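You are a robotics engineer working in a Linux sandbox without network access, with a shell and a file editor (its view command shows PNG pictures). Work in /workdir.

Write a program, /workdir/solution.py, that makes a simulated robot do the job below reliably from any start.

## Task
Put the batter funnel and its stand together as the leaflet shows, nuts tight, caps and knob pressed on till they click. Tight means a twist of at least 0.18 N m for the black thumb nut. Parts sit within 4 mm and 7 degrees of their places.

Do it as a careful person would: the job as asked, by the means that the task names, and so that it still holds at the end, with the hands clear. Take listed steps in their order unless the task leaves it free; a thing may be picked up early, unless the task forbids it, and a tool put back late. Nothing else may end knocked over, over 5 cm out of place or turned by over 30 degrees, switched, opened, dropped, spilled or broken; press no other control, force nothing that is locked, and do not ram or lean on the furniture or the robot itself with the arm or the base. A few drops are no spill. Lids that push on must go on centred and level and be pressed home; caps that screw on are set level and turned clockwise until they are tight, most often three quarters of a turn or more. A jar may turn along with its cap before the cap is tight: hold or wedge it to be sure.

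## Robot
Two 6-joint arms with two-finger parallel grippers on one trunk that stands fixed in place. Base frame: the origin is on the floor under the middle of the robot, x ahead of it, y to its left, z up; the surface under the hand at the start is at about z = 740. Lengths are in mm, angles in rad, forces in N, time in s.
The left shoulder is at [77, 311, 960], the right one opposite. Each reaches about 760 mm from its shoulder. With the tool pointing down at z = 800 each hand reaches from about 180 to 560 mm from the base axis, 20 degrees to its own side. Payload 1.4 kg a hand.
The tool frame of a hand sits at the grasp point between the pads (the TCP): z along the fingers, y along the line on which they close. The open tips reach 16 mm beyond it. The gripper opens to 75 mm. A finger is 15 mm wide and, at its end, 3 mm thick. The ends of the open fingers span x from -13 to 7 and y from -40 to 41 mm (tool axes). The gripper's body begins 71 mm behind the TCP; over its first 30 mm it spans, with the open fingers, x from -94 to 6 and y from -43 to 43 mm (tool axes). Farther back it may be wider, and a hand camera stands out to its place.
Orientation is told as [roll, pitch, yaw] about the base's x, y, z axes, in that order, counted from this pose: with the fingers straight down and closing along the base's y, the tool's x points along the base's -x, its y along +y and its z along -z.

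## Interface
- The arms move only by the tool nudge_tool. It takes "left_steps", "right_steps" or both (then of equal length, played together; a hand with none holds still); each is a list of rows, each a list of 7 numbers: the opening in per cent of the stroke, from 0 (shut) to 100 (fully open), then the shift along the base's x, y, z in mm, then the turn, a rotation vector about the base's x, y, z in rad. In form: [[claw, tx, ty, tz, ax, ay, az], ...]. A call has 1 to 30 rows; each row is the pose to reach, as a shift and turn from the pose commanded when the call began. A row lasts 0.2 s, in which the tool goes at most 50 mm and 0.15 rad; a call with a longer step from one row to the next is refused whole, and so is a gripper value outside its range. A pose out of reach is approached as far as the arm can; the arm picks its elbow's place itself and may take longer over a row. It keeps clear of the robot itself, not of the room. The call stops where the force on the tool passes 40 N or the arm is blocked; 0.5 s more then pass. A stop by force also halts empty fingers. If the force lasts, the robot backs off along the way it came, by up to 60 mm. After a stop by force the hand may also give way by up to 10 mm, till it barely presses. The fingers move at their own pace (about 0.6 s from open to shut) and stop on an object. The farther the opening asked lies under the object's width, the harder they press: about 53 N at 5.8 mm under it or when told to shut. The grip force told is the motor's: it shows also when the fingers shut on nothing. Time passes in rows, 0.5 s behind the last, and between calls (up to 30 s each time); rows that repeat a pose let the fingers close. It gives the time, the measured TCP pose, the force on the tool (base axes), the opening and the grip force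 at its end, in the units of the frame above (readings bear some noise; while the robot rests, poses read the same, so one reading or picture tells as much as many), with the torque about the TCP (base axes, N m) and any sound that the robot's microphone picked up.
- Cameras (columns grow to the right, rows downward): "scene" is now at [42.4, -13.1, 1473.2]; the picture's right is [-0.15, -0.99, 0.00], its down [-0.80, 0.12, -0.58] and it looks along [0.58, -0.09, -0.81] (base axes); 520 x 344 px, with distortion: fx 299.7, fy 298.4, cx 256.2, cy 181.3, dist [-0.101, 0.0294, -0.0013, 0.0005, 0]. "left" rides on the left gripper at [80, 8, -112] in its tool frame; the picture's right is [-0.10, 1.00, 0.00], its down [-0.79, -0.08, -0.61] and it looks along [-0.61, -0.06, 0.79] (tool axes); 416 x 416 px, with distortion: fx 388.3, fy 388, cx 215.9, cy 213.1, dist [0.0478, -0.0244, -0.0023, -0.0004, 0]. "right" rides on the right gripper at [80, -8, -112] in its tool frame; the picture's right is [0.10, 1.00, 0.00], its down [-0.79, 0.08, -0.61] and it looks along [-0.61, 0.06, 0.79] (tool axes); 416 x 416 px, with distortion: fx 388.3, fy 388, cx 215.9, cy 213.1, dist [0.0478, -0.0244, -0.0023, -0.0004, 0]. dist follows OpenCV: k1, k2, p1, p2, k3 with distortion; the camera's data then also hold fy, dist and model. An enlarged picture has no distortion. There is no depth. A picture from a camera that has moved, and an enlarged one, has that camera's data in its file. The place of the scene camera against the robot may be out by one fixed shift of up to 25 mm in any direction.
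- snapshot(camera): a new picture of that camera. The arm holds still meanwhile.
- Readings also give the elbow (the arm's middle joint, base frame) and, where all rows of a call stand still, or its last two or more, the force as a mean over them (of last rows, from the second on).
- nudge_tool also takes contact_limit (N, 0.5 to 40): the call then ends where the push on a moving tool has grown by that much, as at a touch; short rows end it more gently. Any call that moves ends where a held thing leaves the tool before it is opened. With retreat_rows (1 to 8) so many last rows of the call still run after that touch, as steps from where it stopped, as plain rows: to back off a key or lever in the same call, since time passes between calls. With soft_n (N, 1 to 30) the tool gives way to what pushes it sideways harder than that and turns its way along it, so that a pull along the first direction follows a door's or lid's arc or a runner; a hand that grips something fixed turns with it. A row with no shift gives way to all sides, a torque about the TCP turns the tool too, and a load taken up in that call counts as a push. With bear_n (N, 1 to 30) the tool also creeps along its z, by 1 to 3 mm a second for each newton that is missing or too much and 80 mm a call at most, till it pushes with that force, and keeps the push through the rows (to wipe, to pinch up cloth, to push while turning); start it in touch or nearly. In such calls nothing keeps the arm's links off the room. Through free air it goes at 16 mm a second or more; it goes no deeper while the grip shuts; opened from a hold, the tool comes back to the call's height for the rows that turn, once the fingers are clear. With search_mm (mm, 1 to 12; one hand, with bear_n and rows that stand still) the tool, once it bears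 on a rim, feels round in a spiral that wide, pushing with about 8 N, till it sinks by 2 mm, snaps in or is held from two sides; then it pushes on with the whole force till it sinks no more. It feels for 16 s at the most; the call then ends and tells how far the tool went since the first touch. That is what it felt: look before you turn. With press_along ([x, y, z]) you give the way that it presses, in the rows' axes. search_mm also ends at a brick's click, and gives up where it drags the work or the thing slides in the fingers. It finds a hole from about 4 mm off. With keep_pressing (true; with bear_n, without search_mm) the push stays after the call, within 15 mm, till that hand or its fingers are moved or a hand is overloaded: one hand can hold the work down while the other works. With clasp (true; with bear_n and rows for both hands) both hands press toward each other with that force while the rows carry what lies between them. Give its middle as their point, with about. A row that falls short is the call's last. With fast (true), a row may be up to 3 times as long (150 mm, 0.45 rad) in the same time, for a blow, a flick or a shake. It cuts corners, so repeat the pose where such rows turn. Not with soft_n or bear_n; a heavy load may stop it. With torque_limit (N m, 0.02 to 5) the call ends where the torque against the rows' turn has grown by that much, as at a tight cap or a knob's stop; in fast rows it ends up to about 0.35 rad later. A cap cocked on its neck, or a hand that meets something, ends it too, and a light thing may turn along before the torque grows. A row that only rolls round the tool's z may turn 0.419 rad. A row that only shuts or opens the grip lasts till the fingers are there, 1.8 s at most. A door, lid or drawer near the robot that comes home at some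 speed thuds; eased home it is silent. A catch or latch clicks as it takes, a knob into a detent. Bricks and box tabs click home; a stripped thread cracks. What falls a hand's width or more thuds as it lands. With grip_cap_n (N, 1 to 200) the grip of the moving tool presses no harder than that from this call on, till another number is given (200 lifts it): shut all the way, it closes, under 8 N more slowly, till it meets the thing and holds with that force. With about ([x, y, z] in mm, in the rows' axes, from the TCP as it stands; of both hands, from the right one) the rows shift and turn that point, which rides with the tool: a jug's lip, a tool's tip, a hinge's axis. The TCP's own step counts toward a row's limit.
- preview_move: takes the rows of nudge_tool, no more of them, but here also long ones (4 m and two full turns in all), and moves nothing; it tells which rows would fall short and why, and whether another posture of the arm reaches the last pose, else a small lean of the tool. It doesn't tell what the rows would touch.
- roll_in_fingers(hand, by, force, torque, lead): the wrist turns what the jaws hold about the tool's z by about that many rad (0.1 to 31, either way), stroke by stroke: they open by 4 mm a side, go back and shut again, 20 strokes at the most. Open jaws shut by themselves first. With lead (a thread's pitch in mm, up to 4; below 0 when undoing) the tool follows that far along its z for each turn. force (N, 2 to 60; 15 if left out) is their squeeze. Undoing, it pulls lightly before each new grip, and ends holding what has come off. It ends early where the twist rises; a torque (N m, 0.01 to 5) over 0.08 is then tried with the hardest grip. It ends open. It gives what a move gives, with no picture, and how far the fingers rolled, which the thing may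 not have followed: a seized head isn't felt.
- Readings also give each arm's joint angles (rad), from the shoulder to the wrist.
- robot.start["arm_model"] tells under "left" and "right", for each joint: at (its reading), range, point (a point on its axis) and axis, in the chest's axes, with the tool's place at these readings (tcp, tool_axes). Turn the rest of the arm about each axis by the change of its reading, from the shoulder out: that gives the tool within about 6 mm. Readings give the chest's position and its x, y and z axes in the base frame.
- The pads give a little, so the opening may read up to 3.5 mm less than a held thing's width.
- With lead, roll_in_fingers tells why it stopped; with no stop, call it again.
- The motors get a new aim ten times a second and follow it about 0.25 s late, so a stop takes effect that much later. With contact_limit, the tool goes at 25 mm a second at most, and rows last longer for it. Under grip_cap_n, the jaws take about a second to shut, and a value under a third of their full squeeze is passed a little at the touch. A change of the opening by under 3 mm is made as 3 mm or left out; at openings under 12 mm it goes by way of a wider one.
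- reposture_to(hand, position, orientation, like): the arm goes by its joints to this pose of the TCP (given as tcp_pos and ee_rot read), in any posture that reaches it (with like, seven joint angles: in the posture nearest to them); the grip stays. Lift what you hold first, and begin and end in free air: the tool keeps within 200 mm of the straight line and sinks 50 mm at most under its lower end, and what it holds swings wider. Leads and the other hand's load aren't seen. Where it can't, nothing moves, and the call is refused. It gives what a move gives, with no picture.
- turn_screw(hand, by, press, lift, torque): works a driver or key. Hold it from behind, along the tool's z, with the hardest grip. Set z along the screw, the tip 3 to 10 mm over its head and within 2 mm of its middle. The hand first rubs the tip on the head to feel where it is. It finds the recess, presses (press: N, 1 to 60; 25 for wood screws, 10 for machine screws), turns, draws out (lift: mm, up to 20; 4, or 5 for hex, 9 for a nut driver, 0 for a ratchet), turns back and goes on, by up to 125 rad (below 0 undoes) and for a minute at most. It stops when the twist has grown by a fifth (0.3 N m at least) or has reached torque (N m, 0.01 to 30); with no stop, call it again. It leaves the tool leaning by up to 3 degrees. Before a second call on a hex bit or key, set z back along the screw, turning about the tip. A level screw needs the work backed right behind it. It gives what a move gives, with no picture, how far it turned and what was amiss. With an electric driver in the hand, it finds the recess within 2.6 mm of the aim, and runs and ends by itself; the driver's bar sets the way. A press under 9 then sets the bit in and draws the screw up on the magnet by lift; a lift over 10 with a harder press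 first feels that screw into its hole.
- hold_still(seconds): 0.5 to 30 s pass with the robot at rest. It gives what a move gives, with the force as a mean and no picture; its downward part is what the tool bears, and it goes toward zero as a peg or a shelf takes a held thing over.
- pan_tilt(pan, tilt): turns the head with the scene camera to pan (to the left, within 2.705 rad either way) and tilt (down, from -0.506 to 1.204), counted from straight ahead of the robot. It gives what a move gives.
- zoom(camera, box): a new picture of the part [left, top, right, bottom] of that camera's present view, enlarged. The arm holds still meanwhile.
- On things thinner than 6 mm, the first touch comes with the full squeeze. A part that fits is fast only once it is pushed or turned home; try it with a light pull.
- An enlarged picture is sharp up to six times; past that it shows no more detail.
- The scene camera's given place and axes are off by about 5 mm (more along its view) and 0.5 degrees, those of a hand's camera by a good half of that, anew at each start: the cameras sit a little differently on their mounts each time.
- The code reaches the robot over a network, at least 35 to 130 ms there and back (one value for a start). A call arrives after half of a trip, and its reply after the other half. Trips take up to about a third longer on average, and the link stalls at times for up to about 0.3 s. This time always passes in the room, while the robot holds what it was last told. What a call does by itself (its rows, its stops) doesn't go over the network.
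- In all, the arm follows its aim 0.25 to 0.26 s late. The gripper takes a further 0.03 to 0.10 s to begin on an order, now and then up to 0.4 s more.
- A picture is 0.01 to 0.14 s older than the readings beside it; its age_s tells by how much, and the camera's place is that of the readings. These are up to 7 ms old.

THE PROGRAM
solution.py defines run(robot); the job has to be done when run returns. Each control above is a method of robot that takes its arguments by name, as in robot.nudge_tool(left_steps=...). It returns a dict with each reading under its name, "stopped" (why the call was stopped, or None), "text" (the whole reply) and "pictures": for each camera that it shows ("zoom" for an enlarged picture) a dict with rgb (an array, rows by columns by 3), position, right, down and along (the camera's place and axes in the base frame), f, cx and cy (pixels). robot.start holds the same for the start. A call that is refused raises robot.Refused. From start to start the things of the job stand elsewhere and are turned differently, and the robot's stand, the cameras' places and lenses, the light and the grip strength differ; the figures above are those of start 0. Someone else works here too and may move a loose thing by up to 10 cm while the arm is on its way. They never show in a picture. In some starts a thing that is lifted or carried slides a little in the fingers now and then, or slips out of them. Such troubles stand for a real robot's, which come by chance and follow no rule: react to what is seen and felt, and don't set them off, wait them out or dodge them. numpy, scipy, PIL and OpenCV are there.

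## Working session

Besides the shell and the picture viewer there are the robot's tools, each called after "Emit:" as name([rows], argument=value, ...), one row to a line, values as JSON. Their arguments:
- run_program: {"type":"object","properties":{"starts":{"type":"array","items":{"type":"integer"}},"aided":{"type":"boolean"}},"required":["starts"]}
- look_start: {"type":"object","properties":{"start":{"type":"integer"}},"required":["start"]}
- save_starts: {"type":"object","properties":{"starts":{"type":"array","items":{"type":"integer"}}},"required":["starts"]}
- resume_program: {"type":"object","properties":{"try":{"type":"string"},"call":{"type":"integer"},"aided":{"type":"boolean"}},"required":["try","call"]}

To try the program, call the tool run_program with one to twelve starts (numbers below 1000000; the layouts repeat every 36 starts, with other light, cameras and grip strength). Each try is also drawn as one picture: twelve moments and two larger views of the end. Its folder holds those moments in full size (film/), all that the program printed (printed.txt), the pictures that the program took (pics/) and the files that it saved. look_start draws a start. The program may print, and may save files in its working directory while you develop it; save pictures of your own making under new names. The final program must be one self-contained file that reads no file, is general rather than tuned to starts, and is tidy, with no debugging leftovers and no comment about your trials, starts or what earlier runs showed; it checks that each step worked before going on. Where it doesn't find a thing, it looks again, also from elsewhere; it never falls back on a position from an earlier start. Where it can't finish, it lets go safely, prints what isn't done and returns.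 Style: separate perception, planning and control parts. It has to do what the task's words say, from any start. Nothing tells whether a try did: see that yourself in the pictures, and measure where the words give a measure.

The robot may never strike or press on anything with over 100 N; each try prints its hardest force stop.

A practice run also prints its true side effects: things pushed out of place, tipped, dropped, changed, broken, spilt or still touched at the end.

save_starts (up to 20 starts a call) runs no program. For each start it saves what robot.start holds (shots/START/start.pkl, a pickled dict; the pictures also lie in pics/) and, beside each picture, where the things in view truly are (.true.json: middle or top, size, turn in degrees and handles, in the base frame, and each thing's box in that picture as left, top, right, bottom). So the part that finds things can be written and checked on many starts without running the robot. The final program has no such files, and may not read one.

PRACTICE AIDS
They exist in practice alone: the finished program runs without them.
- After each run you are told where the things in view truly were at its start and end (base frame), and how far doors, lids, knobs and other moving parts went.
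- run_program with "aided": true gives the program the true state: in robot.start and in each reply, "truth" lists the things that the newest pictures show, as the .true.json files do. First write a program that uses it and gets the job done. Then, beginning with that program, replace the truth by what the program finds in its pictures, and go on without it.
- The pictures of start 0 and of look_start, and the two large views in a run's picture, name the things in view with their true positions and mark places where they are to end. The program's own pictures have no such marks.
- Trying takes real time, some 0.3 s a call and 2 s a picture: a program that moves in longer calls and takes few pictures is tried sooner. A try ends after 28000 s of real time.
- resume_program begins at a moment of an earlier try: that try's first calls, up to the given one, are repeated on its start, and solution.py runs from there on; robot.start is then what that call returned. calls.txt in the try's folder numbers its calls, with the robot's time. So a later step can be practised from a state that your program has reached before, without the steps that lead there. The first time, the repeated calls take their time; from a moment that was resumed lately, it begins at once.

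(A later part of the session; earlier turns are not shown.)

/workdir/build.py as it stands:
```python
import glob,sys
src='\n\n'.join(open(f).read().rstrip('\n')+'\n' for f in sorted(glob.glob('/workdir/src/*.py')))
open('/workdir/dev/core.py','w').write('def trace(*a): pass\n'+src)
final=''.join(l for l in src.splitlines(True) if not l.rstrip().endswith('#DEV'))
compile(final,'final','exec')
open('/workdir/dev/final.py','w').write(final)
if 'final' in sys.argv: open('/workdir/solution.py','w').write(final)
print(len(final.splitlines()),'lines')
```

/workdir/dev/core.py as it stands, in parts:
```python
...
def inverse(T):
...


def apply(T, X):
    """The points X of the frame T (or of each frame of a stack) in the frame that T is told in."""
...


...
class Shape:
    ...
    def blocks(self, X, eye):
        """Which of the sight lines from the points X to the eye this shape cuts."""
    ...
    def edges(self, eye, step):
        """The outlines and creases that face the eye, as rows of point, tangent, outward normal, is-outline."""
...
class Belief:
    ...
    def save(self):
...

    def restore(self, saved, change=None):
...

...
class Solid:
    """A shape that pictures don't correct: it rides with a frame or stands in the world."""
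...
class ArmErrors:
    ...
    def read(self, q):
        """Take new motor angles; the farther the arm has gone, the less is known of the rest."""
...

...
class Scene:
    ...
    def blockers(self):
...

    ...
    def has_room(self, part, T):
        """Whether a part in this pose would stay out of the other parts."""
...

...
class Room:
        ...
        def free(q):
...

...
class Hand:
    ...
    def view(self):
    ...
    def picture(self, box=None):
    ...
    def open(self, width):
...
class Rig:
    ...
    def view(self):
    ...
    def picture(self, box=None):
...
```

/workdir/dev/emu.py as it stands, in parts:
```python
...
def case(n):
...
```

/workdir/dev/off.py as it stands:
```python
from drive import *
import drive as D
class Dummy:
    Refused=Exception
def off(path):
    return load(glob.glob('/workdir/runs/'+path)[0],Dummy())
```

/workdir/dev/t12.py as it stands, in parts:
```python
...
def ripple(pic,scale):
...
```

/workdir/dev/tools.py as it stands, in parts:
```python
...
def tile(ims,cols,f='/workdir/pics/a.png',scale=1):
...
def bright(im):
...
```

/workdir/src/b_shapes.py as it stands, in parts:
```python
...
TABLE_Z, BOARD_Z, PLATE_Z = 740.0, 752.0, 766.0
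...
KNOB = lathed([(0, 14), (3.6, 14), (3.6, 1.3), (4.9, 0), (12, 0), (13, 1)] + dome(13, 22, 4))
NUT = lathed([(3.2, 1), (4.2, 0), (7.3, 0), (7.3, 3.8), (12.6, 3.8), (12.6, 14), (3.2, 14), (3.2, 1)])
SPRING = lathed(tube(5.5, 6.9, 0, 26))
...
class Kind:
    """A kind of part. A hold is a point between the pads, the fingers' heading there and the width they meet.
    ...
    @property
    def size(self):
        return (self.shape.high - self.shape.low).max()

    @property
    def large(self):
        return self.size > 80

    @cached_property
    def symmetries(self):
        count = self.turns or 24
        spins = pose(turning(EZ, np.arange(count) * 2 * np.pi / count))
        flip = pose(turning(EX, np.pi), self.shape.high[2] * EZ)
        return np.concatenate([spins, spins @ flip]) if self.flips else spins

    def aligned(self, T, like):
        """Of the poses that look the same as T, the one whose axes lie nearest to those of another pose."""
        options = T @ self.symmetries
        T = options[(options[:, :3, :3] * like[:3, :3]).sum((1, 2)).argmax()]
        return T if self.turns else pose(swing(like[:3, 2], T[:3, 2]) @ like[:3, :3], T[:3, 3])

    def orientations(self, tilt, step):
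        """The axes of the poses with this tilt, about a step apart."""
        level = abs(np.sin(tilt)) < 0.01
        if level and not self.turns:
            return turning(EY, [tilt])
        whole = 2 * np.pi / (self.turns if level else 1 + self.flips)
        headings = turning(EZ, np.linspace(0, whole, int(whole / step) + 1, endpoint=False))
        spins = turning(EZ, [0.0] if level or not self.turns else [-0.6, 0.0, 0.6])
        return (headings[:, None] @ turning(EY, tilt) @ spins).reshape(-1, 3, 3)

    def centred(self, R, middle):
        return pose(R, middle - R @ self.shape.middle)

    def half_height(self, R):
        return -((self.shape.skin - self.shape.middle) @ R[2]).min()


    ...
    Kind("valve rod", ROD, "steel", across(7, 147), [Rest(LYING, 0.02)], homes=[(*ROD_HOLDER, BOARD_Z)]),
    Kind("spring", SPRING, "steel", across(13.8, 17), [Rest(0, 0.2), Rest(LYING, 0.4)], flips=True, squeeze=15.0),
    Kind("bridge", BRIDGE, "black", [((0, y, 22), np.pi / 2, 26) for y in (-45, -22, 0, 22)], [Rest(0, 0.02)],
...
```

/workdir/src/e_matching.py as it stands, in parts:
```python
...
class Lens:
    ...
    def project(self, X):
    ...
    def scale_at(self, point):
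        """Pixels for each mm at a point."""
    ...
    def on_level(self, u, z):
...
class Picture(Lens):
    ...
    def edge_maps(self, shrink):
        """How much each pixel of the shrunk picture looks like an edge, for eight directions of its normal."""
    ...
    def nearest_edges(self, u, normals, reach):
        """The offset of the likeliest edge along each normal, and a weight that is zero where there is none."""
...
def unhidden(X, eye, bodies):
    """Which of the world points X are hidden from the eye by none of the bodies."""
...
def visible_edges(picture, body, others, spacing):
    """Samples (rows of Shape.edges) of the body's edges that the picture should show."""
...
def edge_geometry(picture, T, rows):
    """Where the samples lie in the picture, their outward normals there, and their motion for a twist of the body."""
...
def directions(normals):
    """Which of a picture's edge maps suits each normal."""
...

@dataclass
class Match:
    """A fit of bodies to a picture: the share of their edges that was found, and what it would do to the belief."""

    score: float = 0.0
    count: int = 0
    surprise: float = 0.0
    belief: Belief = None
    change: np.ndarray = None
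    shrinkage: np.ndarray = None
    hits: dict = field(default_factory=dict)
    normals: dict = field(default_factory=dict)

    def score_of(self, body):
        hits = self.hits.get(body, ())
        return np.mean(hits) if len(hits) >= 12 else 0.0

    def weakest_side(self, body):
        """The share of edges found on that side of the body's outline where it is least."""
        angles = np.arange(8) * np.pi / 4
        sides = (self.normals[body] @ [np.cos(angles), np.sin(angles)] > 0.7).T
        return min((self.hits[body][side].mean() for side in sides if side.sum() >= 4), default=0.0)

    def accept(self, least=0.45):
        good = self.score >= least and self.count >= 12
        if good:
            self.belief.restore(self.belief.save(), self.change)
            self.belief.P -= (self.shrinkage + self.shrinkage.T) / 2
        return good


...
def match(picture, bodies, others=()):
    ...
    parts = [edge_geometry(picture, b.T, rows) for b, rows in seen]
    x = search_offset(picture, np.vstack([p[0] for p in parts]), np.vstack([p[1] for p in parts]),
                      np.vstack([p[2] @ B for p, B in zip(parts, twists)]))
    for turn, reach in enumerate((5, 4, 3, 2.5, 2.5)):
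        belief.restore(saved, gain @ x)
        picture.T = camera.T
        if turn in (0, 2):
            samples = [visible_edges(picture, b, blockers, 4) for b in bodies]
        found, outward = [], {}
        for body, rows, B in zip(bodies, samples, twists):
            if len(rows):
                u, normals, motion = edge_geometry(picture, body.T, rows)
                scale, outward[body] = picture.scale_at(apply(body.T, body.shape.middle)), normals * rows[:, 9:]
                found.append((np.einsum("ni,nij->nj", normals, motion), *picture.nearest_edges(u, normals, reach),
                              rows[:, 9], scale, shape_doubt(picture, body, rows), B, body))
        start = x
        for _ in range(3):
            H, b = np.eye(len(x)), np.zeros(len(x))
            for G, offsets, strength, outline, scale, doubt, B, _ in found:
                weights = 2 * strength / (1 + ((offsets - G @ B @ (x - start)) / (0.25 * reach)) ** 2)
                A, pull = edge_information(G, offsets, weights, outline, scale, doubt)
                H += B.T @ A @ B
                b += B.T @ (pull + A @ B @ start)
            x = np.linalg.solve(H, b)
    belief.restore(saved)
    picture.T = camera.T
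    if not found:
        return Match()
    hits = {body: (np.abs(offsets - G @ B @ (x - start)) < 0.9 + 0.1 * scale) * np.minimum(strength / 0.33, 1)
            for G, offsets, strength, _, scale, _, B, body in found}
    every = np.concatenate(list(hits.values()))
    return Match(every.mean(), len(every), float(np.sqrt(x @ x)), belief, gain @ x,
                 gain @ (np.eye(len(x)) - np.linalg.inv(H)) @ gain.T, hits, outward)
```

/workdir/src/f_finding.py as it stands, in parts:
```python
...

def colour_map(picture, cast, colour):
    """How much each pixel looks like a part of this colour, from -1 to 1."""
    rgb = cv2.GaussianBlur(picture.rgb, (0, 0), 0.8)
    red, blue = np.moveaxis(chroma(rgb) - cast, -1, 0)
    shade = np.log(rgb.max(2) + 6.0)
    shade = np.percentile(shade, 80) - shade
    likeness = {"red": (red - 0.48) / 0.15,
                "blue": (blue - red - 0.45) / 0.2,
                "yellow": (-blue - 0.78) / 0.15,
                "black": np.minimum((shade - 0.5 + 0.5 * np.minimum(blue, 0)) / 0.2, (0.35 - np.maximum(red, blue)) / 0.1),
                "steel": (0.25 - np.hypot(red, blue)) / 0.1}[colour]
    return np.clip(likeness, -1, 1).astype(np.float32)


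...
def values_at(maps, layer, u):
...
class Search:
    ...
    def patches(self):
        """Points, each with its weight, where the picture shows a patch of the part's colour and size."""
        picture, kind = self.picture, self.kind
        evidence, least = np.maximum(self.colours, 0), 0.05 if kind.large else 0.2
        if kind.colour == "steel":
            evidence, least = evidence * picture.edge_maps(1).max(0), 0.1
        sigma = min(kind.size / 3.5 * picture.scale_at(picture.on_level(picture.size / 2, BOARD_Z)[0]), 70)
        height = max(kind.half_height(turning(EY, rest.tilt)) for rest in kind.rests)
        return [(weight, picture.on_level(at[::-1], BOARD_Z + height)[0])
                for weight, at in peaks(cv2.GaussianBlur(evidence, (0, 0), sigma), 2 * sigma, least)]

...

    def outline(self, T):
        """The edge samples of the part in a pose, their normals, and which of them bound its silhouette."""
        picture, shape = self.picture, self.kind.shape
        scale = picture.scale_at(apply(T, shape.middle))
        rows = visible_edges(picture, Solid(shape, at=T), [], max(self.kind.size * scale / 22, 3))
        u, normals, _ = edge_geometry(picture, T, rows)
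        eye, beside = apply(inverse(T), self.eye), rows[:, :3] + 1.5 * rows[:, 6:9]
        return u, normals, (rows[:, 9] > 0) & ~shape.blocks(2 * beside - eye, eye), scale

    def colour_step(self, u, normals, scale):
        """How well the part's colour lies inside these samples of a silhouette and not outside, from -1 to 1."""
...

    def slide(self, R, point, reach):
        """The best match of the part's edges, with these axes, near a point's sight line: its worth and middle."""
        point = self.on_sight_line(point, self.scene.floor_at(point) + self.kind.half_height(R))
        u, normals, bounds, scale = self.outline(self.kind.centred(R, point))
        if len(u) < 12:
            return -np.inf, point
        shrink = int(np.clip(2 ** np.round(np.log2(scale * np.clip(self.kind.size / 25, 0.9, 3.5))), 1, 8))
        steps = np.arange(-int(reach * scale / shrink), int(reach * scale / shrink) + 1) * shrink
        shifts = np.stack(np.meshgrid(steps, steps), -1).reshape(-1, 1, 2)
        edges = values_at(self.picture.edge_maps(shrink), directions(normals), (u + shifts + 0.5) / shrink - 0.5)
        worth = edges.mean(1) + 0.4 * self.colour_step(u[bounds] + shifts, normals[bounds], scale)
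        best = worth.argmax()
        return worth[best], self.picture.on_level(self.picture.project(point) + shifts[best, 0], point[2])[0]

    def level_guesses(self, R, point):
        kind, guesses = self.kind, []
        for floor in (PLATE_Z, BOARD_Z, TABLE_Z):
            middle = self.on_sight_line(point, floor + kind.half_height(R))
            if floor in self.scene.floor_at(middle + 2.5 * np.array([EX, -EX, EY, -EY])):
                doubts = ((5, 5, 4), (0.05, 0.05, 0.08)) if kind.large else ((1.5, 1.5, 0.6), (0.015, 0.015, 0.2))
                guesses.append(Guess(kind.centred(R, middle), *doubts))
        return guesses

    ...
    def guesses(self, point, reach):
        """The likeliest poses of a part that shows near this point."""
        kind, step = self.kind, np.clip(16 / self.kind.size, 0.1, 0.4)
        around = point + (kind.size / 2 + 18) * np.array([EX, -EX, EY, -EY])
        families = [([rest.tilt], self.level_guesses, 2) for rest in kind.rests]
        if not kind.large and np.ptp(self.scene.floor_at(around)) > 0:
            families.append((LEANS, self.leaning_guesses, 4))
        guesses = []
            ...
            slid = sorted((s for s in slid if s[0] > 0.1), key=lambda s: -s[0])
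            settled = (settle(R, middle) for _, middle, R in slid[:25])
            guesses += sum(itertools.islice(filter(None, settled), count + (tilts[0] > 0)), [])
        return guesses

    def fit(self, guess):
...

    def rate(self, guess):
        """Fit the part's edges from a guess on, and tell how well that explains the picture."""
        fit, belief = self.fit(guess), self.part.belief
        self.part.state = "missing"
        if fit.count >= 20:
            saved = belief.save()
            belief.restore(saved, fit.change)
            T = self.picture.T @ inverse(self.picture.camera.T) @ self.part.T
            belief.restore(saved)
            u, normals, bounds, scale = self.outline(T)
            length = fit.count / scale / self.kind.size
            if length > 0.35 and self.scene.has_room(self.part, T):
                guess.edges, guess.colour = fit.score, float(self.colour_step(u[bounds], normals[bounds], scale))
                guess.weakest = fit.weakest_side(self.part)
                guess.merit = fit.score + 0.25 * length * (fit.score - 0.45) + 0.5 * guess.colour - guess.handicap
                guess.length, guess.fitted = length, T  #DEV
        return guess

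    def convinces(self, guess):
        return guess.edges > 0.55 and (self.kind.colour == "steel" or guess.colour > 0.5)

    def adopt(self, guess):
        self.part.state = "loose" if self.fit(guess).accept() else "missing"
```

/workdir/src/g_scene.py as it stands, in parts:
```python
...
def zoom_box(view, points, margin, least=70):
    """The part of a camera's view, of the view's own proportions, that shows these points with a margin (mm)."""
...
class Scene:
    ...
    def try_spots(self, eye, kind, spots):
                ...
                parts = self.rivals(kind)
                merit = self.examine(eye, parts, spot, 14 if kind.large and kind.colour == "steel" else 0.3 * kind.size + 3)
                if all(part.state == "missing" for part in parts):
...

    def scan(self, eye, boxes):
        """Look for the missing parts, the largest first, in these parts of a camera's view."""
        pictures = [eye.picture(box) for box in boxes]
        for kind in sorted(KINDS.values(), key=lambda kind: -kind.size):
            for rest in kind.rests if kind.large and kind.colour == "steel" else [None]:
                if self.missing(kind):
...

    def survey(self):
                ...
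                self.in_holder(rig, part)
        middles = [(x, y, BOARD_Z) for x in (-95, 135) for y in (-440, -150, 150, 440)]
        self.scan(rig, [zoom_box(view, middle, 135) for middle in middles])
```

View /workdir/pics/a.png

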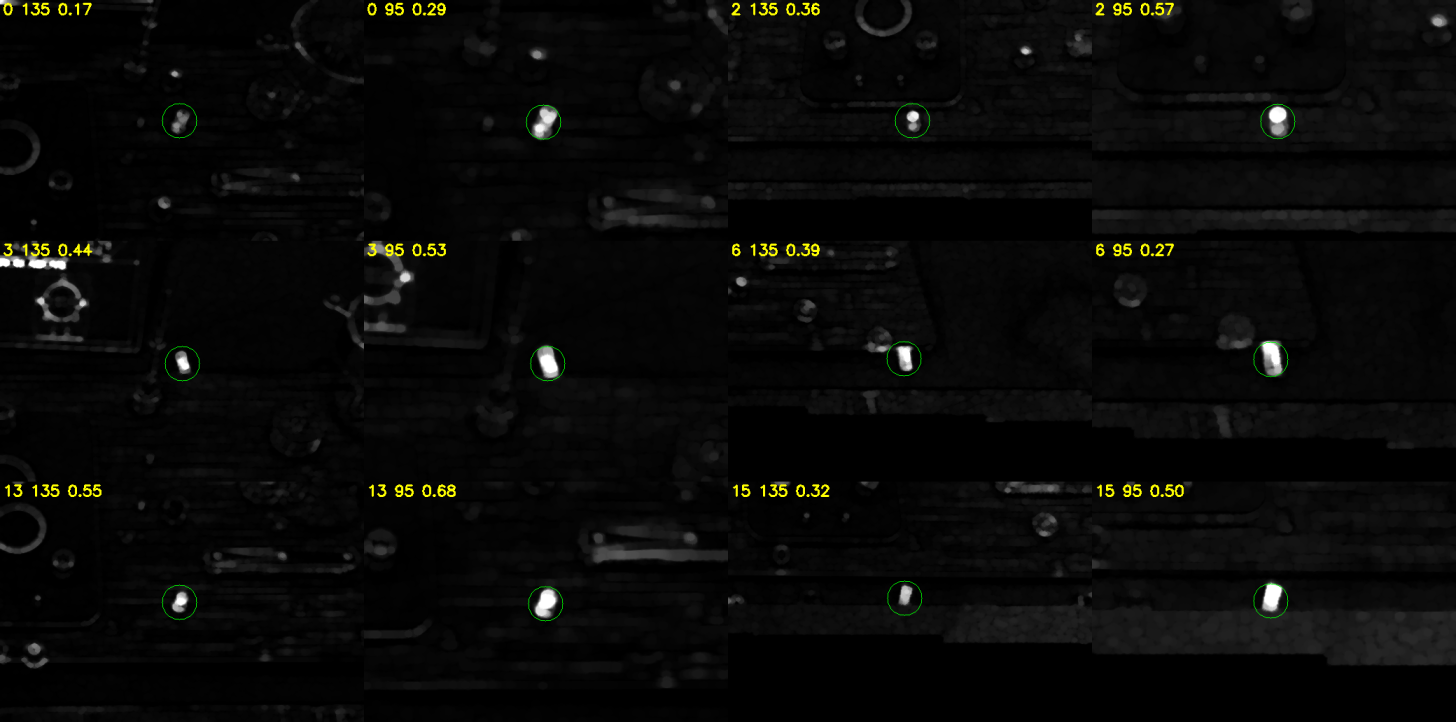

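```bash
cd /workdir; python3 - <<'E'
s=open('src/f_finding.py').read()
s=s.replace('''def colour_map(picture, cast, colour):
    """How much each pixel looks like a part of this colour, from -1 to 1."""
''','''def ripple(picture, scale):
    """The contrast of patches of stripes as fine as a spring's coils."""
    grey = np.log(cv2.GaussianBlur(picture.rgb.astype(np.float32).mean(2), (0, 0), max(0.25 * scale, 0.5)) + 6)
    small, large = (cv2.getStructuringElement(cv2.MORPH_ELLIPSE, (int(mm * scale) | 1,) * 2) for mm in (3.6, 6))
    contrast = cv2.morphologyEx(grey, cv2.MORPH_CLOSE, small) - cv2.morphologyEx(grey, cv2.MORPH_OPEN, small)
    return cv2.morphologyEx(cv2.GaussianBlur(contrast, (0, 0), 0.7 * scale), cv2.MORPH_OPEN, large)


def colour_map(picture, cast, colour):
    """How much each pixel looks like a part of this colour, from -1 to 1."""
    if colour == "coiled":
        contrast = ripple(picture, picture.scale_at(picture.on_level(picture.size / 2, BOARD_Z)[0]))
        return np.clip((contrast - np.median(contrast) - 0.12) / 0.08, -1, 1)
''')
s=s.replace('''        evidence, least = np.maximum(self.colours, 0), 0.05 if kind.large else 0.2
        if kind.colour == "steel":
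            evidence, least = evidence * picture.edge_maps(1).max(0), 0.1
''','''        evidence, least = np.maximum(self.colours, 0), 0.05 if kind.large else 0.15
''')
s=s.replace('''doubts = ((5, 5, 4), (0.05, 0.05, 0.08)) if kind.large else ((1.5, 1.5, 0.6), (0.015, 0.015, 0.2))''','''askew = kind.large and kind.half_height(R) < 60
                doubts = ((5, 5, 4), (0.05, 0.05, 0.08)) if askew else ((2, 2, 0.6), (0.015, 0.015, 0.2))''')
open('src/f_finding.py','w').write(s)
s=open('src/b_shapes.py').read()
s=s.replace('Kind("spring", SPRING, "steel"','Kind("spring", SPRING, "coiled"')
open('src/b_shapes.py','w').write(s)
s=open('src/g_scene.py').read()
s=s.replace("key=lambda kind: -kind.size):","key=lambda kind: (kind.colour == \"coiled\", -kind.size)):")
s=s.replace("kind.rests if kind.large and kind.colour == \"steel\" else","kind.rests if kind.colour == \"steel\" else").replace("14 if kind.large and kind.colour","14 if kind.colour")
s=s.replace("""for x in (-95, 135) for y in (-440, -150, 150, 440)]
        self.scan(rig, [zoom_box(view, middle, 135) for middle in middles])""","""for x in (-125, 30, 185) for y in np.linspace(-470, 470, 5)]
        self.scan(rig, [zoom_box(view, middle, 100) for middle in middles])""")
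open('src/g_scene.py','w').write(s)
E
cat > dev/all10.sh <<'E'
cd /workdir; python3 build.py; cd dev; export OMP_NUM_THREADS=1; (python3 t10.py 0 1 2 3 4 5 > /tmp/a.txt 2>&1 &  python3 t10.py 6 8 13 14 15 16 > /tmp/b.txt 2>&1; wait); cut -c1-420 /tmp/a.txt /tmp/b.txt
E
bash dev/all10.sh; cd dev; python3 t11.py spring funnel; for n in 2 8 13 14; do grep -h "nut\|bridge" /tmp/w/$n/log.txt | cut -d' ' -f3- | head -7| cut -c1-170; echo; done
```

```text
2134 lines
0 39s 30 looks funnel [-108.4 -276.8  786.3] err [-176.4   72.2  -28.7] tilt 61/0; spring [  39.5 -200.6  758.8] err [ 2.5 -1.6 -6.2] tilt 90/0; MISSING thumb nut; MISSING thumb nut
1 39s 31 looks cap [-193.3  -19.3  747. ] err [ 0.7 -0.3 -0. ] tilt 1/180
2 27s 27 looks drip cup [132.6 186.2 762.7] err [ 0.6  0.2 -0.3] tilt 180/0; MISSING thumb nut
3 75s 32 looks cap [165.1 174.1 747. ] err [ 11.1   3.1 -12. ] tilt 0/0; MISSING funnel
4 24s 31 looks cap [-184.8  268.6  747. ] err [ 1.2 -0.4  0. ] tilt 0/180; MISSING cap
5 29s 24 looks cap [ 63.8 148.4 761. ] err [-3.2 -0.6  2. ] tilt 90/0; bridge [ -74.  -381.4  767.6] err [-5.   5.6  7.6] tilt 6/5
6 28s 22 looks cap [-172.5   71.5  747. ] err [ 1.5 -0.5 -2. ] tilt 1/90; cap [-194.6  239.3  747. ] err [ 1.4  0.3 -0. ] tilt 0/180
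8 35s 30 looks MISSING bridge
13 29s 28 looks drip cup [-147.5  280.6  762.9] err [ 0.5  0.6 -0.1] tilt 178/0; MISSING thumb nut
14 37s 30 looks drip cup [ 27.2 169.8 762.9] err [ 0.2 -0.2 -0.1] tilt 179/0; cap [-150.9  282.8  761. ] err [-1.9 -2.2  2. ] tilt 90/0; funnel [-152.6 -292.5  791.5] err [-220.6   49.5  -23.5] tilt 60/0; thumb nut [-114.6 -427.9  747. ] err [  5.4  -5.9 -12. ] tilt 0/0; MISSING thumb nut
15 31s 31 looks MISSING wide nozzle; MISSING narrow nozzle; MISSING cap; MISSING spring
16 72s 39 looks MISSING narrow nozzle; MISSING cap; funnel [-192.4    4.3  775.5] err [-274.4  374.3  -39.5] tilt 67/0
spring 11 TRUE 3.32:e57 w0 c67 m94 | 0.30:e63 w55 c63 m101 t90/0 | 4.31:e60 w29 c77 m103 | 1.31:e61 w38 c73 m104 | 5.24:e63 w33 c81 m110 | 14.30:e67 w44 c75 m113
    0 FALSE 
funnel 12 TRUE 16.9:e49 w43 c0 m51 | 0.9:e50 w43 c0 m52 | 14.9:e52 w42 c0 m55 | 3.10:e54 w43 c0 m59 | 15.9:e57 w37 c0 m62 | 8.11:e57 w43 c0 m62
    25 FALSE 0.11:e70 w20 c0 m81 | 14.11:e65 w9 c0 m73 | 16.13:e57 w9 c0 m62 | 3.14:e55 w0 c0 m59 | 16.12:e48 w5 c0 m48 | 3.13:e43 w16 c0 m42 | 3.15:e39 w8 c0 m37
ident 7 head bridge no [ -43.9 -342.7  763.8] [dge 1 e0.57 w0.14 c0.33 l1.1 m0.77]
ident 8 head bridge OK [ -45.2 -309.3  765.6] [dge 1 e0.93 w0.81 c0.65 l1.2 m1.40]
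ident 14 head thumb nut no [   0.9 -441.7  752.6] [nut 90 e0.71 w0.21 c0.46 l2.1 m1.07] [nut 41 e0.66 w0.33 c0.61 l1.4 m0.97]
ident 15 head thumb nut no [-153.5  -35.7  759.1] [nut 0 e0.55 w0.23 c0.06 l1.6 m0.62] [nut 90 e0.44 w0.28 c0.20 l2.4 m0.53]
ident 16 head thumb nut no [-169.3 -148.   752.6] [nut 90 e0.35 w0.08 c0.27 l1.8 m0.45] [nut 90 e0.33 w0.14 c0.17 l2.4 m0.35]
ident 17 head thumb nut no [-161.1 -100.3  752.6] [nut 90 e0.43 w0.25 c0.16 l2.4 m0.50] [nut 90 e0.34 w0.07 c0.30 l1.7 m0.45]
ident 18 head thumb nut no [-129.6  -35.1  764.6] [nut 90 e0.51 w0.40 c0.31 l1.8 m0.70] [nut 90 e0.50 w0.23 c0.27 l1.8 m0.66]

ident 7 head bridge no [ 150.4 -453.7  748.9] [dge 6 e0.30 w0.00 c0.14 l1.0 m0.33]
ident 8 head bridge no [-123.8 -353.1  765.6] [dge 2 e0.92 w0.87 c0.45 l0.8 m1.24]
ident 9 head bridge no [ 101.3 -380.5  763.3] [dge 1 e0.36 w0.35 c0.03 l1.0 m0.36]
ident 10 head bridge no [-156.4   -9.5  768.7] [dge 8 e0.54 w0.05 c0.23 l1.1 m0.68]
ident 14 head cap no [ -51.1 -362.   761. ] [cap 90 e0.49 w0.06 c0.25 l1.0 m0.62] [nut 90 e0.39 w0.20 c0.24 l1.5 m0.49]
ident 15 head thumb nut no [-171.8 -353.2  751.3] [nut 57 e0.78 w0.37 c0.10 l1.8 m0.91] [cap 123 e0.74 w0.12 c0.08 l1.7 m0.83]
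ident 16 head cap no [ -76.8 -347.6  761.1] [cap 90 e0.40 w0.11 c0.24 l1.0 m0.51] [nut 90 e0.40 w0.07 c0.24 l1.4 m0.50]

ident 7 head bridge no [  94.6 -385.5  764.3] [dge 3 e0.35 w0.31 c0.04 l1.1 m0.34]
ident 8 head bridge OK [ -46.2 -309.   766.5] [dge 1 e0.87 w0.68 c0.59 l1.2 m1.29]
ident 15 head thumb nut no [  48.5 -327.7  765. ] [nut 90 e0.59 w0.17 c0.06 l1.2 m0.66] [nut 90 e0.50 w0.30 c0.19 l1.4 m0.62]
ident 16 head thumb nut OK [-134. -405.  759.] [nut 0 e0.75 w0.50 c0.83 l1.4 m1.27] [nut 180 e0.70 w0.75 c0.85 l2.0 m1.24]
ident 17 head thumb nut no [-167.4  -46.9  754. ] [nut 108 e0.73 w0.00 c0.24 l2.0 m0.92] [nut 89 e0.45 w0.23 c0.21 l2.3 m0.55]
ident 18 head thumb nut no [-127.4  -22.   766.3] [nut 112 e0.80 w0.11 c0.36 l2.0 m1.09] [nut 90 e0.33 w0.00 c0.20 l2.3 m0.36]
ident 19 head thumb nut no [-127.7   27.4  766.5] [nut 111 e0.75 w0.00 c0.37 l1.7 m0.99] [nut 55 e0.36 w0.07 c0.23 l1.4 m0.37]

ident 7 head bridge no [ 119.1 -379.4  757.1] [dge 4 e0.30 w0.15 c0.08 l1.1 m0.30]
ident 8 head bridge OK [ -44.6 -310.   764.5] [dge 1 e0.87 w0.67 c0.61 l1.1 m1.30]
ident 17 head thumb nut no [ 140.5 -395.7  765.1] [nut 90 e0.33 w0.16 c0.06 l2.3 m0.29] [cap 90 e0.30 w0.07 c0.05 l1.9 m0.26]
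ident 21 head thumb nut OK [-114.6 -427.8  747. ] [nut 0 e0.73 w0.59 c0.82 l1.0 m1.22] [nut 180 e0.54 w0.46 c0.87 l2.3 m1.03]
ident 23 head thumb nut no
ident 24 head thumb nut no [-128.5   -2.5  764.6] [nut 90 e0.32 w0.11 c0.32 l1.8 m0.43] [nut 42 e0.29 w0.04 c0.22 l1.6 m0.27]
ident 25 head thumb nut no [ 156.9 -355.   764.6] [nut 90 e0.34 w0.05 c0.38 l2.3 m0.46] [nut 90 e0.40 w0.17 c0.16 l1.3 m0.46]
```

```bash
cd /workdir; cat > lk2.py <<'E'
import sys,cv2,numpy as np
size=int(sys.argv[1]); ids=sys.argv[2:]; cols=min(len(ids),1500//size); h=size*344//520
M=np.zeros((h*((len(ids)+cols-1)//cols),size*cols,3),np.uint8)
for k,i in enumerate(ids):
    n,j=i.split('.'); im=cv2.imread(f'/tmp/w/{n}/looks/{int(j):03d}.jpg')
    M[k//cols*h:k//cols*h+h,k%cols*size:k%cols*size+size]=cv2.resize(im,(size,h),interpolation=cv2.INTER_AREA)
cv2.imwrite('/workdir/pics/a.png',M)
E
grep -h "cap" /tmp/w/{4,14,16}/log.txt | grep " OK\|m1" | cut -d' ' -f3- | cut -c1-170; python3 lk2.py 500 0.9 16.9 8.8 2.14 14.21 13.16
```

```text
ident 10 head thumb nut no [-168.   -48.3  754.3] [nut 110 e0.80 w0.14 c0.28 l2.2 m1.07] [cap 90 e0.73 w0.46 c0.38 l1.1 m0.99]
ident 11 head cap OK [-153.1  109.4  759. ] [cap 0 e0.90 w0.78 c0.80 l1.1 m1.43] [cap 179 e0.62 w0.69 c0.78 l2.3 m1.11]
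ident 12 head cap OK [-184.8  268.6  747. ] [cap 0 e0.86 w0.22 c0.88 l1.1 m1.41] [cap 90 e0.70 w0.55 c0.81 l1.1 m1.17]
ident 19 head cap OK [-171.7  188.   747. ] [cap 0 e0.79 w0.40 c0.66 l1.0 m1.21] [cap 90 e0.58 w0.42 c0.67 l1.1 m0.95]
ident 20 head cap OK [-150.9  282.8  761. ] [cap 90 e0.81 w0.54 c0.92 l1.1 m1.37] [cap 0 e0.71 w0.10 c0.95 l1.1 m1.25]
ident 22 head cap OK [-124.6  184.6  759. ] [cap 0 e0.71 w0.20 c1.00 l1.1 m1.28] [cap 89 e0.64 w0.49 c1.00 l1.1 m1.19]
ident 19 head cap OK [-152.  -143.9  759. ] [cap 1 e0.91 w0.73 c0.78 l1.1 m1.43] [cap 89 e0.66 w0.53 c0.76 l1.1 m1.09]
ident 21 head cap OK [172.7 271.5 748.9] [cap 90 e0.89 w0.89 c0.53 l1.5 m1.31] [cap 90 e0.84 w0.64 c0.70 l0.7 m1.26]
```

View /workdir/pics/a.png

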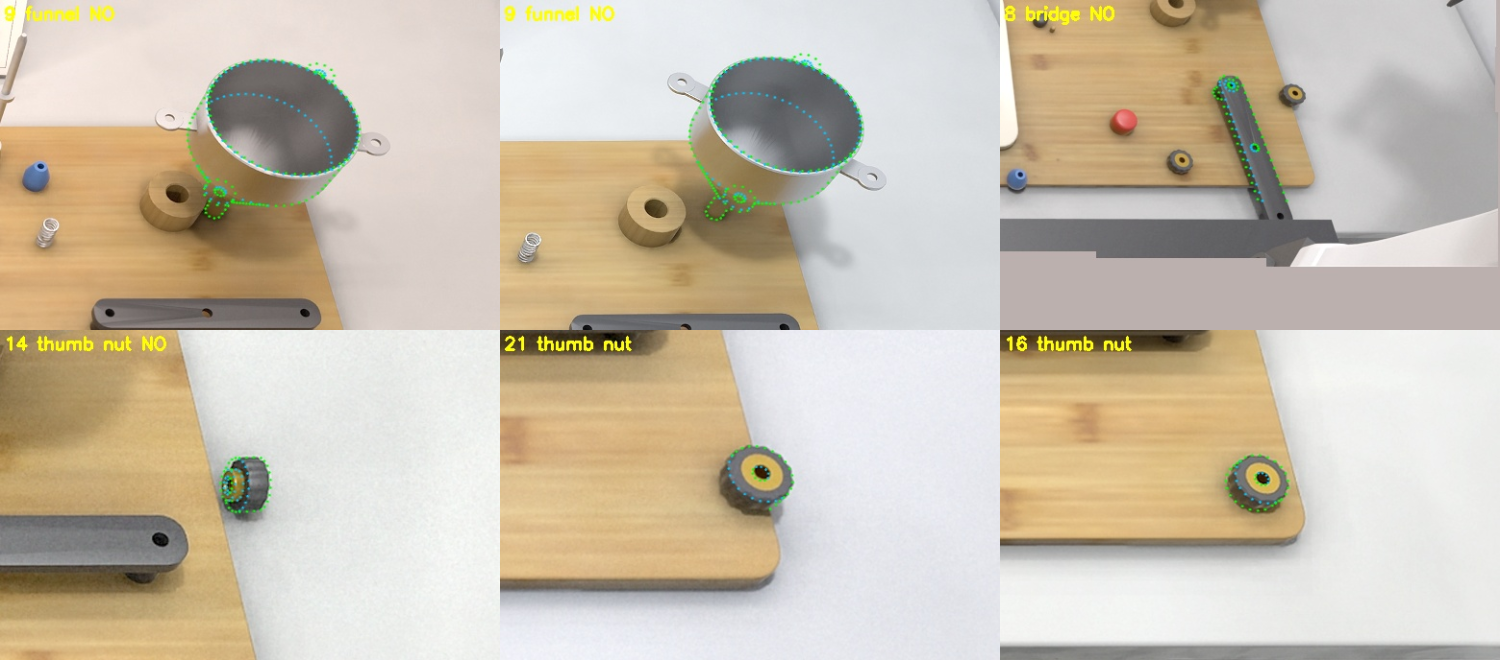

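```bash
cd /workdir; python3 - <<'E'
s=open('src/e_matching.py').read()
s=s.replace('''    normals: dict = field(default_factory=dict)
''','')
a=s.index('    def weakest_side'); b=s.index('    def accept(')
s=s[:a]+s[b:]
s=s.replace("found, outward = [], {}","found = []")
s=s.replace("scale, outward[body] = picture.scale_at(apply(body.T, body.shape.middle)), normals * rows[:, 9:]","scale = picture.scale_at(apply(body.T, body.shape.middle))")
s=s.replace("@ gain.T, hits, outward)","@ gain.T, hits)")
s=s.replace('''    hits = {body: (np.abs(offsets - G @ B @ (x - start)) < 0.9 + 0.1 * scale) * np.minimum(strength / 0.33, 1)
''','''    hits = {body: edge_hits(offsets - G @ B @ (x - start), strength, scale)
''')
s=s.replace('''@dataclass
class Match:''','''def edge_hits(offsets, strength, scale):
    return (np.abs(offsets) < 0.9 + 0.12 * scale) * np.minimum(strength / 0.33, 1)


@dataclass
class Match:''')
open('src/e_matching.py','w').write(s)

s=open('src/f_finding.py').read()
a=s.index('    def outline(self, T)'); b=s.index('    def slide(')
s=s[:a]+'''    @cached_property
    def explained(self):
        """For each direction, the pixels where the board, the plate or the table's edge make an edge anyway."""
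        picture, scene = self.picture, self.scene
        maps = np.zeros((8, *self.free.shape), np.uint8)
        for body in (scene.board, scene.plate, scene.holders, scene.floors[1]):
            scale = picture.scale_at(picture.on_level(picture.size / 2, BOARD_Z)[0])
            u, normals, _ = edge_geometry(picture, body.T, visible_edges(picture, body, [], max(4, 2 * scale)))
            for at, direction in zip(np.rint(u).astype(int).tolist(), directions(normals)):
                cv2.circle(maps[direction], at, int(2 + 1.3 * scale), 1, -1)
        return maps

    def outline(self, T):
        """The edge samples of the part in a pose: points, pixels, normals, which bound its silhouette, and the scale."""
        picture, shape = self.picture, self.kind.shape
        scale = picture.scale_at(apply(T, shape.middle))
        rows = visible_edges(picture, Solid(shape, at=T), [], max(self.kind.size * scale / 30, 3))
        u, normals, _ = edge_geometry(picture, T, rows)
        eye, beside = apply(inverse(T), self.eye), rows[:, :3] + 1.5 * rows[:, 6:9]
        return apply(T, rows[:, :3]), u, normals, (rows[:, 9] > 0) & ~shape.blocks(2 * beside - eye, eye), scale

    def colours_beside(self, u, normals, scale):
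        """How much the picture shows the part's colour just inside these samples of a silhouette, and just outside."""
        gap = (1.3 * scale + 1) * normals
        return [values_at(self.colours[None], 0, u + side * gap) * (self.kind.colour != "steel") for side in (-1, 1)]

'''+s[b:]
s=s.replace("        u, normals, bounds, scale = self.outline(self.kind.centred(R, point))\n        if len(u) < 12:","        _, u, normals, bounds, scale = self.outline(self.kind.centred(R, point))\n        if bounds.sum() < 12:")
s=s.replace('''        worth = edges.mean(1) + 0.4 * self.colour_step(u[bounds] + shifts, normals[bounds], scale)
''','''        inside, outside = self.colours_beside(u[bounds] + shifts, normals[bounds], scale)
        worth = edges.mean(1) + 0.2 * (inside - outside).mean(1)
''')
s=s.replace('''            settled = (settle(R, middle) for _, middle, R in slid[:25])
            guesses += sum(itertools.islice(filter(None, settled), count + (tilts[0] > 0)), [])
        return guesses
''','''            taken = []
            for _, middle, R in slid[:30]:
                if len(taken) < count and all(self.differ(R, other) for other in taken) and settle(R, middle):
                    taken.append(R)
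                    guesses += settle(R, middle)
        return guesses

    def differ(self, A, B):
        return ((A @ self.kind.symmetries[:, :3, :3]) * B).sum((1, 2)).max() < 1 + 2 * np.cos(0.28)
''')
s=s.replace("families = [([rest.tilt], self.level_guesses, 2) for rest in kind.rests]","families = [([rest.tilt], self.level_guesses, 8 if kind.turns else 3) for rest in kind.rests]")
s=s.replace('''askew = kind.large and kind.half_height(R) < 60
                doubts = ((5, 5, 4), (0.05, 0.05, 0.08)) if askew else ((2, 2, 0.6), (0.015, 0.015, 0.2))''','''askew = kind.large and kind.half_height(R) < 60
                doubts = ((5, 5, 4), (0.05, 0.05, 0.08)) if askew else ((2.5, 2.5, 0.6), (0.015, 0.015, 0.2))''')
a=s.index('    def rate(self, guess)'); b=s.index('    def adopt(')
s=s[:a]+'''    def rate(self, guess):
        """Fit the part's edges from a guess on, and tell how well that explains the picture."""
        fit, belief, picture = self.fit(guess), self.part.belief, self.picture
        saved = belief.save()
        belief.restore(saved, fit.change)
        T = picture.T @ inverse(picture.camera.T) @ self.part.T
        belief.restore(saved)
        self.part.state = "missing"
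        X, u, normals, bounds, scale = self.outline(T)
        seen = unhidden(X + 0.3 * EZ, self.eye, self.scene.blockers())
        telling = seen & (values_at(self.explained, directions(normals), u) == 0)
        if fit.count >= 20 and (telling & bounds).sum() > 0.3 * max(bounds.sum(), 60) and self.scene.has_room(self.part, T):
            hits = edge_hits(*picture.nearest_edges(u, normals, 2.5), scale)
            angles = np.arange(8) * np.pi / 4
            sides = (normals @ [np.cos(angles), np.sin(angles)] > 0.7).T & telling & bounds
            inside, outside = self.colours_beside(u, normals, scale)
            steps = (np.where(seen, inside, -inside) - outside)[bounds & (inside != 0)] / 2
            guess.edges, guess.colour = hits[telling].mean(), steps.mean() if len(steps) else 0.0
            guess.weakest = min((hits[side].mean() for side in sides if side.sum() >= 4), default=0.0)
            guess.merit = (0.6 * hits[telling & bounds].mean() + 0.4 * guess.edges + 0.002 * (hits - 0.4)[telling].sum()
                           + 0.5 * guess.colour - guess.handicap)
            guess.length, guess.fitted = telling.sum() / 100, T  #DEV
        return guess

    def convinces(self, guess):
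        if self.kind.colour == "steel":
            return guess.edges > 0.5 and guess.weakest > 0.25
        return guess.edges > 0.5 and guess.colour > 0.4 and guess.merit > 1.0

'''+s[b:]
open('src/f_finding.py','w').write(s)
s=open('src/b_shapes.py').read()
s=s.replace("(12.6, 14), (3.2, 14), (3.2, 1)])","(12.6, 14), (7.35, 14), (7.3, 13.95), (3.2, 13.95),\n              (3.2, 1)])")
open('src/b_shapes.py','w').write(s)
E
bash dev/all10.sh; cd dev; python3 t11.py spring funnel cap "thumb nut" bridge "drip cup"
```

```text
2157 lines
0 36s 28 looks spring [  39.5 -200.5  758.8] err [ 2.5 -1.5 -6.2] tilt 90/0
1 45s 31 looks cap [-193.3  -19.3  747. ] err [ 0.7 -0.3 -0. ] tilt 1/180; MISSING spring; bridge [ -41.8 -369.9  768.3] err [-4.8  6.1  8.3] tilt 6/5; thumb nut [-114.2 -271.1  759. ] err [ 0.8 -1.1  0. ] tilt 179/0
2 28s 25 looks drip cup [132.5 186.1 762.8] err [ 0.5  0.1 -0.2] tilt 180/0; cap [-158.8  298.6  761. ] err [-1.8 -2.4  2. ] tilt 90/0; thumb nut [  -0.  -442.3  754.4] err [-1.  -0.3  1.4] tilt 140/90
3 37s 24 looks cap [165.1 174.1 747. ] err [ 11.1   3.1 -12. ] tilt 0/0
4 32s 31 looks cap [-184.8  268.6  747. ] err [ 1.2 -0.4 -0. ] tilt 0/180; MISSING cap; MISSING spring; thumb nut [-147.  -267.9  759. ] err [ 1.  -0.9  0. ] tilt 179/0
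5 35s 24 looks cap [ 64.1 148.  761. ] err [-2.9 -1.   2. ] tilt 90/0
6 31s 22 looks drip cup [ 67.5 169.1 762.8] err [-2.5 -0.9 -0.2] tilt 178/0; cap [-174.1   71.4  747. ] err [-0.1 -0.6 -2. ] tilt 179/90; cap [163.3 152.9 747. ] err [  5.3   0.9 -12. ] tilt 0/0; cap [-194.6  239.3  747. ] err [ 1.4  0.3 -0. ] tilt 0/180; MISSING spring; thumb nut [-151.6 -356.3  759. ] err [ 1.4 -2.3  0. ] tilt 180/0
8 34s 23 looks 
13 38s 27 looks drip cup [-147.5  280.6  762.9] err [ 0.5  0.6 -0.1] tilt 178/0; cap [139.2 171.  761. ] err [-5.8 -2.   2. ] tilt 90/0; thumb nut [-132.9 -406.7  759. ] err [ 1.1 -1.7  0. ] tilt 180/0; thumb nut [ 168.1 -343.2  746.9] err [-0.9 -0.2 -5.1] tilt 179/62
14 33s 21 looks drip cup [ 27.2 169.8 762.9] err [ 0.2 -0.2 -0.1] tilt 179/0; cap [-150.8  282.8  761. ] err [-1.8 -2.2  2. ] tilt 90/0; thumb nut [-113.7 -270.5  759. ] err [ 1.3 -0.5  0. ] tilt 180/0
15 37s 31 looks MISSING wide nozzle; MISSING narrow nozzle; MISSING cap; MISSING spring
16 43s 36 looks MISSING cap
spring 11 TRUE 4.31:e59 w0 c77 m93 | 6.22:e64 w33 c67 m97 | 1.31:e64 w10 c73 m99 | 0.28:e62 w55 c64 m102 t90/0 | 5.24:e65 w8 c81 m104 | 3.24:e65 w9 c86 m108
    0 FALSE 
funnel 12 TRUE 15.9:e57 w27 c0 m69 | 8.9:e58 w44 c0 m74 | 4.5:e60 w56 c0 m80 | 14.9:e63 w58 c0 m81 | 13.9:e66 w51 c0 m83 | 2.5:e63 w63 c0 m85
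    10 FALSE 15.5:e31 w19 c0 m32 | 6.5:e23 w8 c0 m17 | 1.5:e23 w15 c0 m16 | 16.5:e21 w7 c0 m14 | 8.5:e22 w9 c0 m13 | 5.5:e22 w0 c0 m12 | 14.5:e17 w9 c0 m10
cap 34 TRUE 4.17:e65 w44 c38 m86 | 16.14:e68 w42 c53 m98 t1/86 | 16.22:e69 w50 c53 m100 t1/86 | 6.12:e58 w62 c69 m111 t179/90 | 0.15:e74 w0 c75 m115 | 5.15:e64 w36 c99 m116 t90/0
    54 FALSE 6.15:e100 w100 c62 m135 | 3.15:e100 w100 c60 m134 | 15.25:e68 w47 c55 m97 | 15.24:e67 w29 c54 m96 | 1.26:e63 w58 c41 m85 | 8.15:e64 w27 c33 m84 | 1.14:e60 w50 c26 m83
thumb nut 24 TRUE 2.14:e69 w33 c64 m104 t140/90 | 6.14:e63 w31 c67 m112 t180/0 | 14.16:e57 w36 c85 m113 | 14.18:e59 w33 c87 m115 t180/0 | 1.13:e61 w24 c85 m117 | 3.21:e61 w41 c82 m117
    42 FALSE 4.10:e48 w46 c59 m92 | 15.13:e60 w62 c35 m84 | 3.19:e49 w36 c55 m83 | 1.16:e61 w27 c32 m78 | 0.13:e65 w22 c1 m77 | 13.19:e60 w0 c36 m75 | 8.13:e64 w18 c11 m75
bridge 12 TRUE 6.8:e79 w17 c51 m110 | 16.8:e75 w22 c61 m112 | 15.8:e76 w30 c61 m113 | 5.8:e73 w53 c60 m116 | 0.8:e77 w28 c68 m118 | 4.7:e80 w45 c65 m123
    12 FALSE 2.7:e58 w44 c42 m95 | 3.8:e45 w29 c43 m78 | 13.7:e41 w24 c14 m50 | 1.7:e44 w42 c2 m48 | 15.7:e34 w25 c24 m44 | 8.7:e36 w20 c10 m41 | 6.7:e31 w26 c17 m41
drip cup 12 TRUE 6.10:e57 w17 c98 m109 t178/0 | 2.9:e64 w23 c100 m119 t180/0 | 16.10:e60 w29 c100 m121 | 8.10:e60 w0 c100 m123 | 14.10:e69 w19 c100 m125 t179/0 | 0.10:e64 w3 c99 m126
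    0 FALSE 
```

```bash
cd /workdir/dev; cat > t12.py <<'E'
from emu import *
ims=[]
for n,name,sel in [(1,'cap',None),(4,'cap',None),(6,'cap',None),(16,'cap',None),(14,'cap',None),(3,'cap',None),(13,'thumb nut',None),(2,'thumb nut',None),(6,'drip cup',None),(3,'drip cup',None)]:
    job,truth=case(n); rig=job.rig; seen=[]
    for x in truth:
        if x[0]==name and all(np.linalg.norm(x[1]-s)>3 for s in seen):
            seen.append(x[1]); pic=rig.picture(zoom_box(rig.view(),x[1],20)); u=pic.project(x[1]).astype(int); h=110 if 'cup' in name else 55
            im=cv2.resize(cv2.getRectSubPix(bright(pic.rgb),(2*h,2*h),(float(u[0]),float(u[1]))),(186,186),interpolation=cv2.INTER_CUBIC); cv2.putText(im,f"{n} t{x[2]}",(4,16),0,.5,(255,0,0),1); ims.append(im)
tile(ims,8)
E
python3 t12.py
```

```text
(no output)
```

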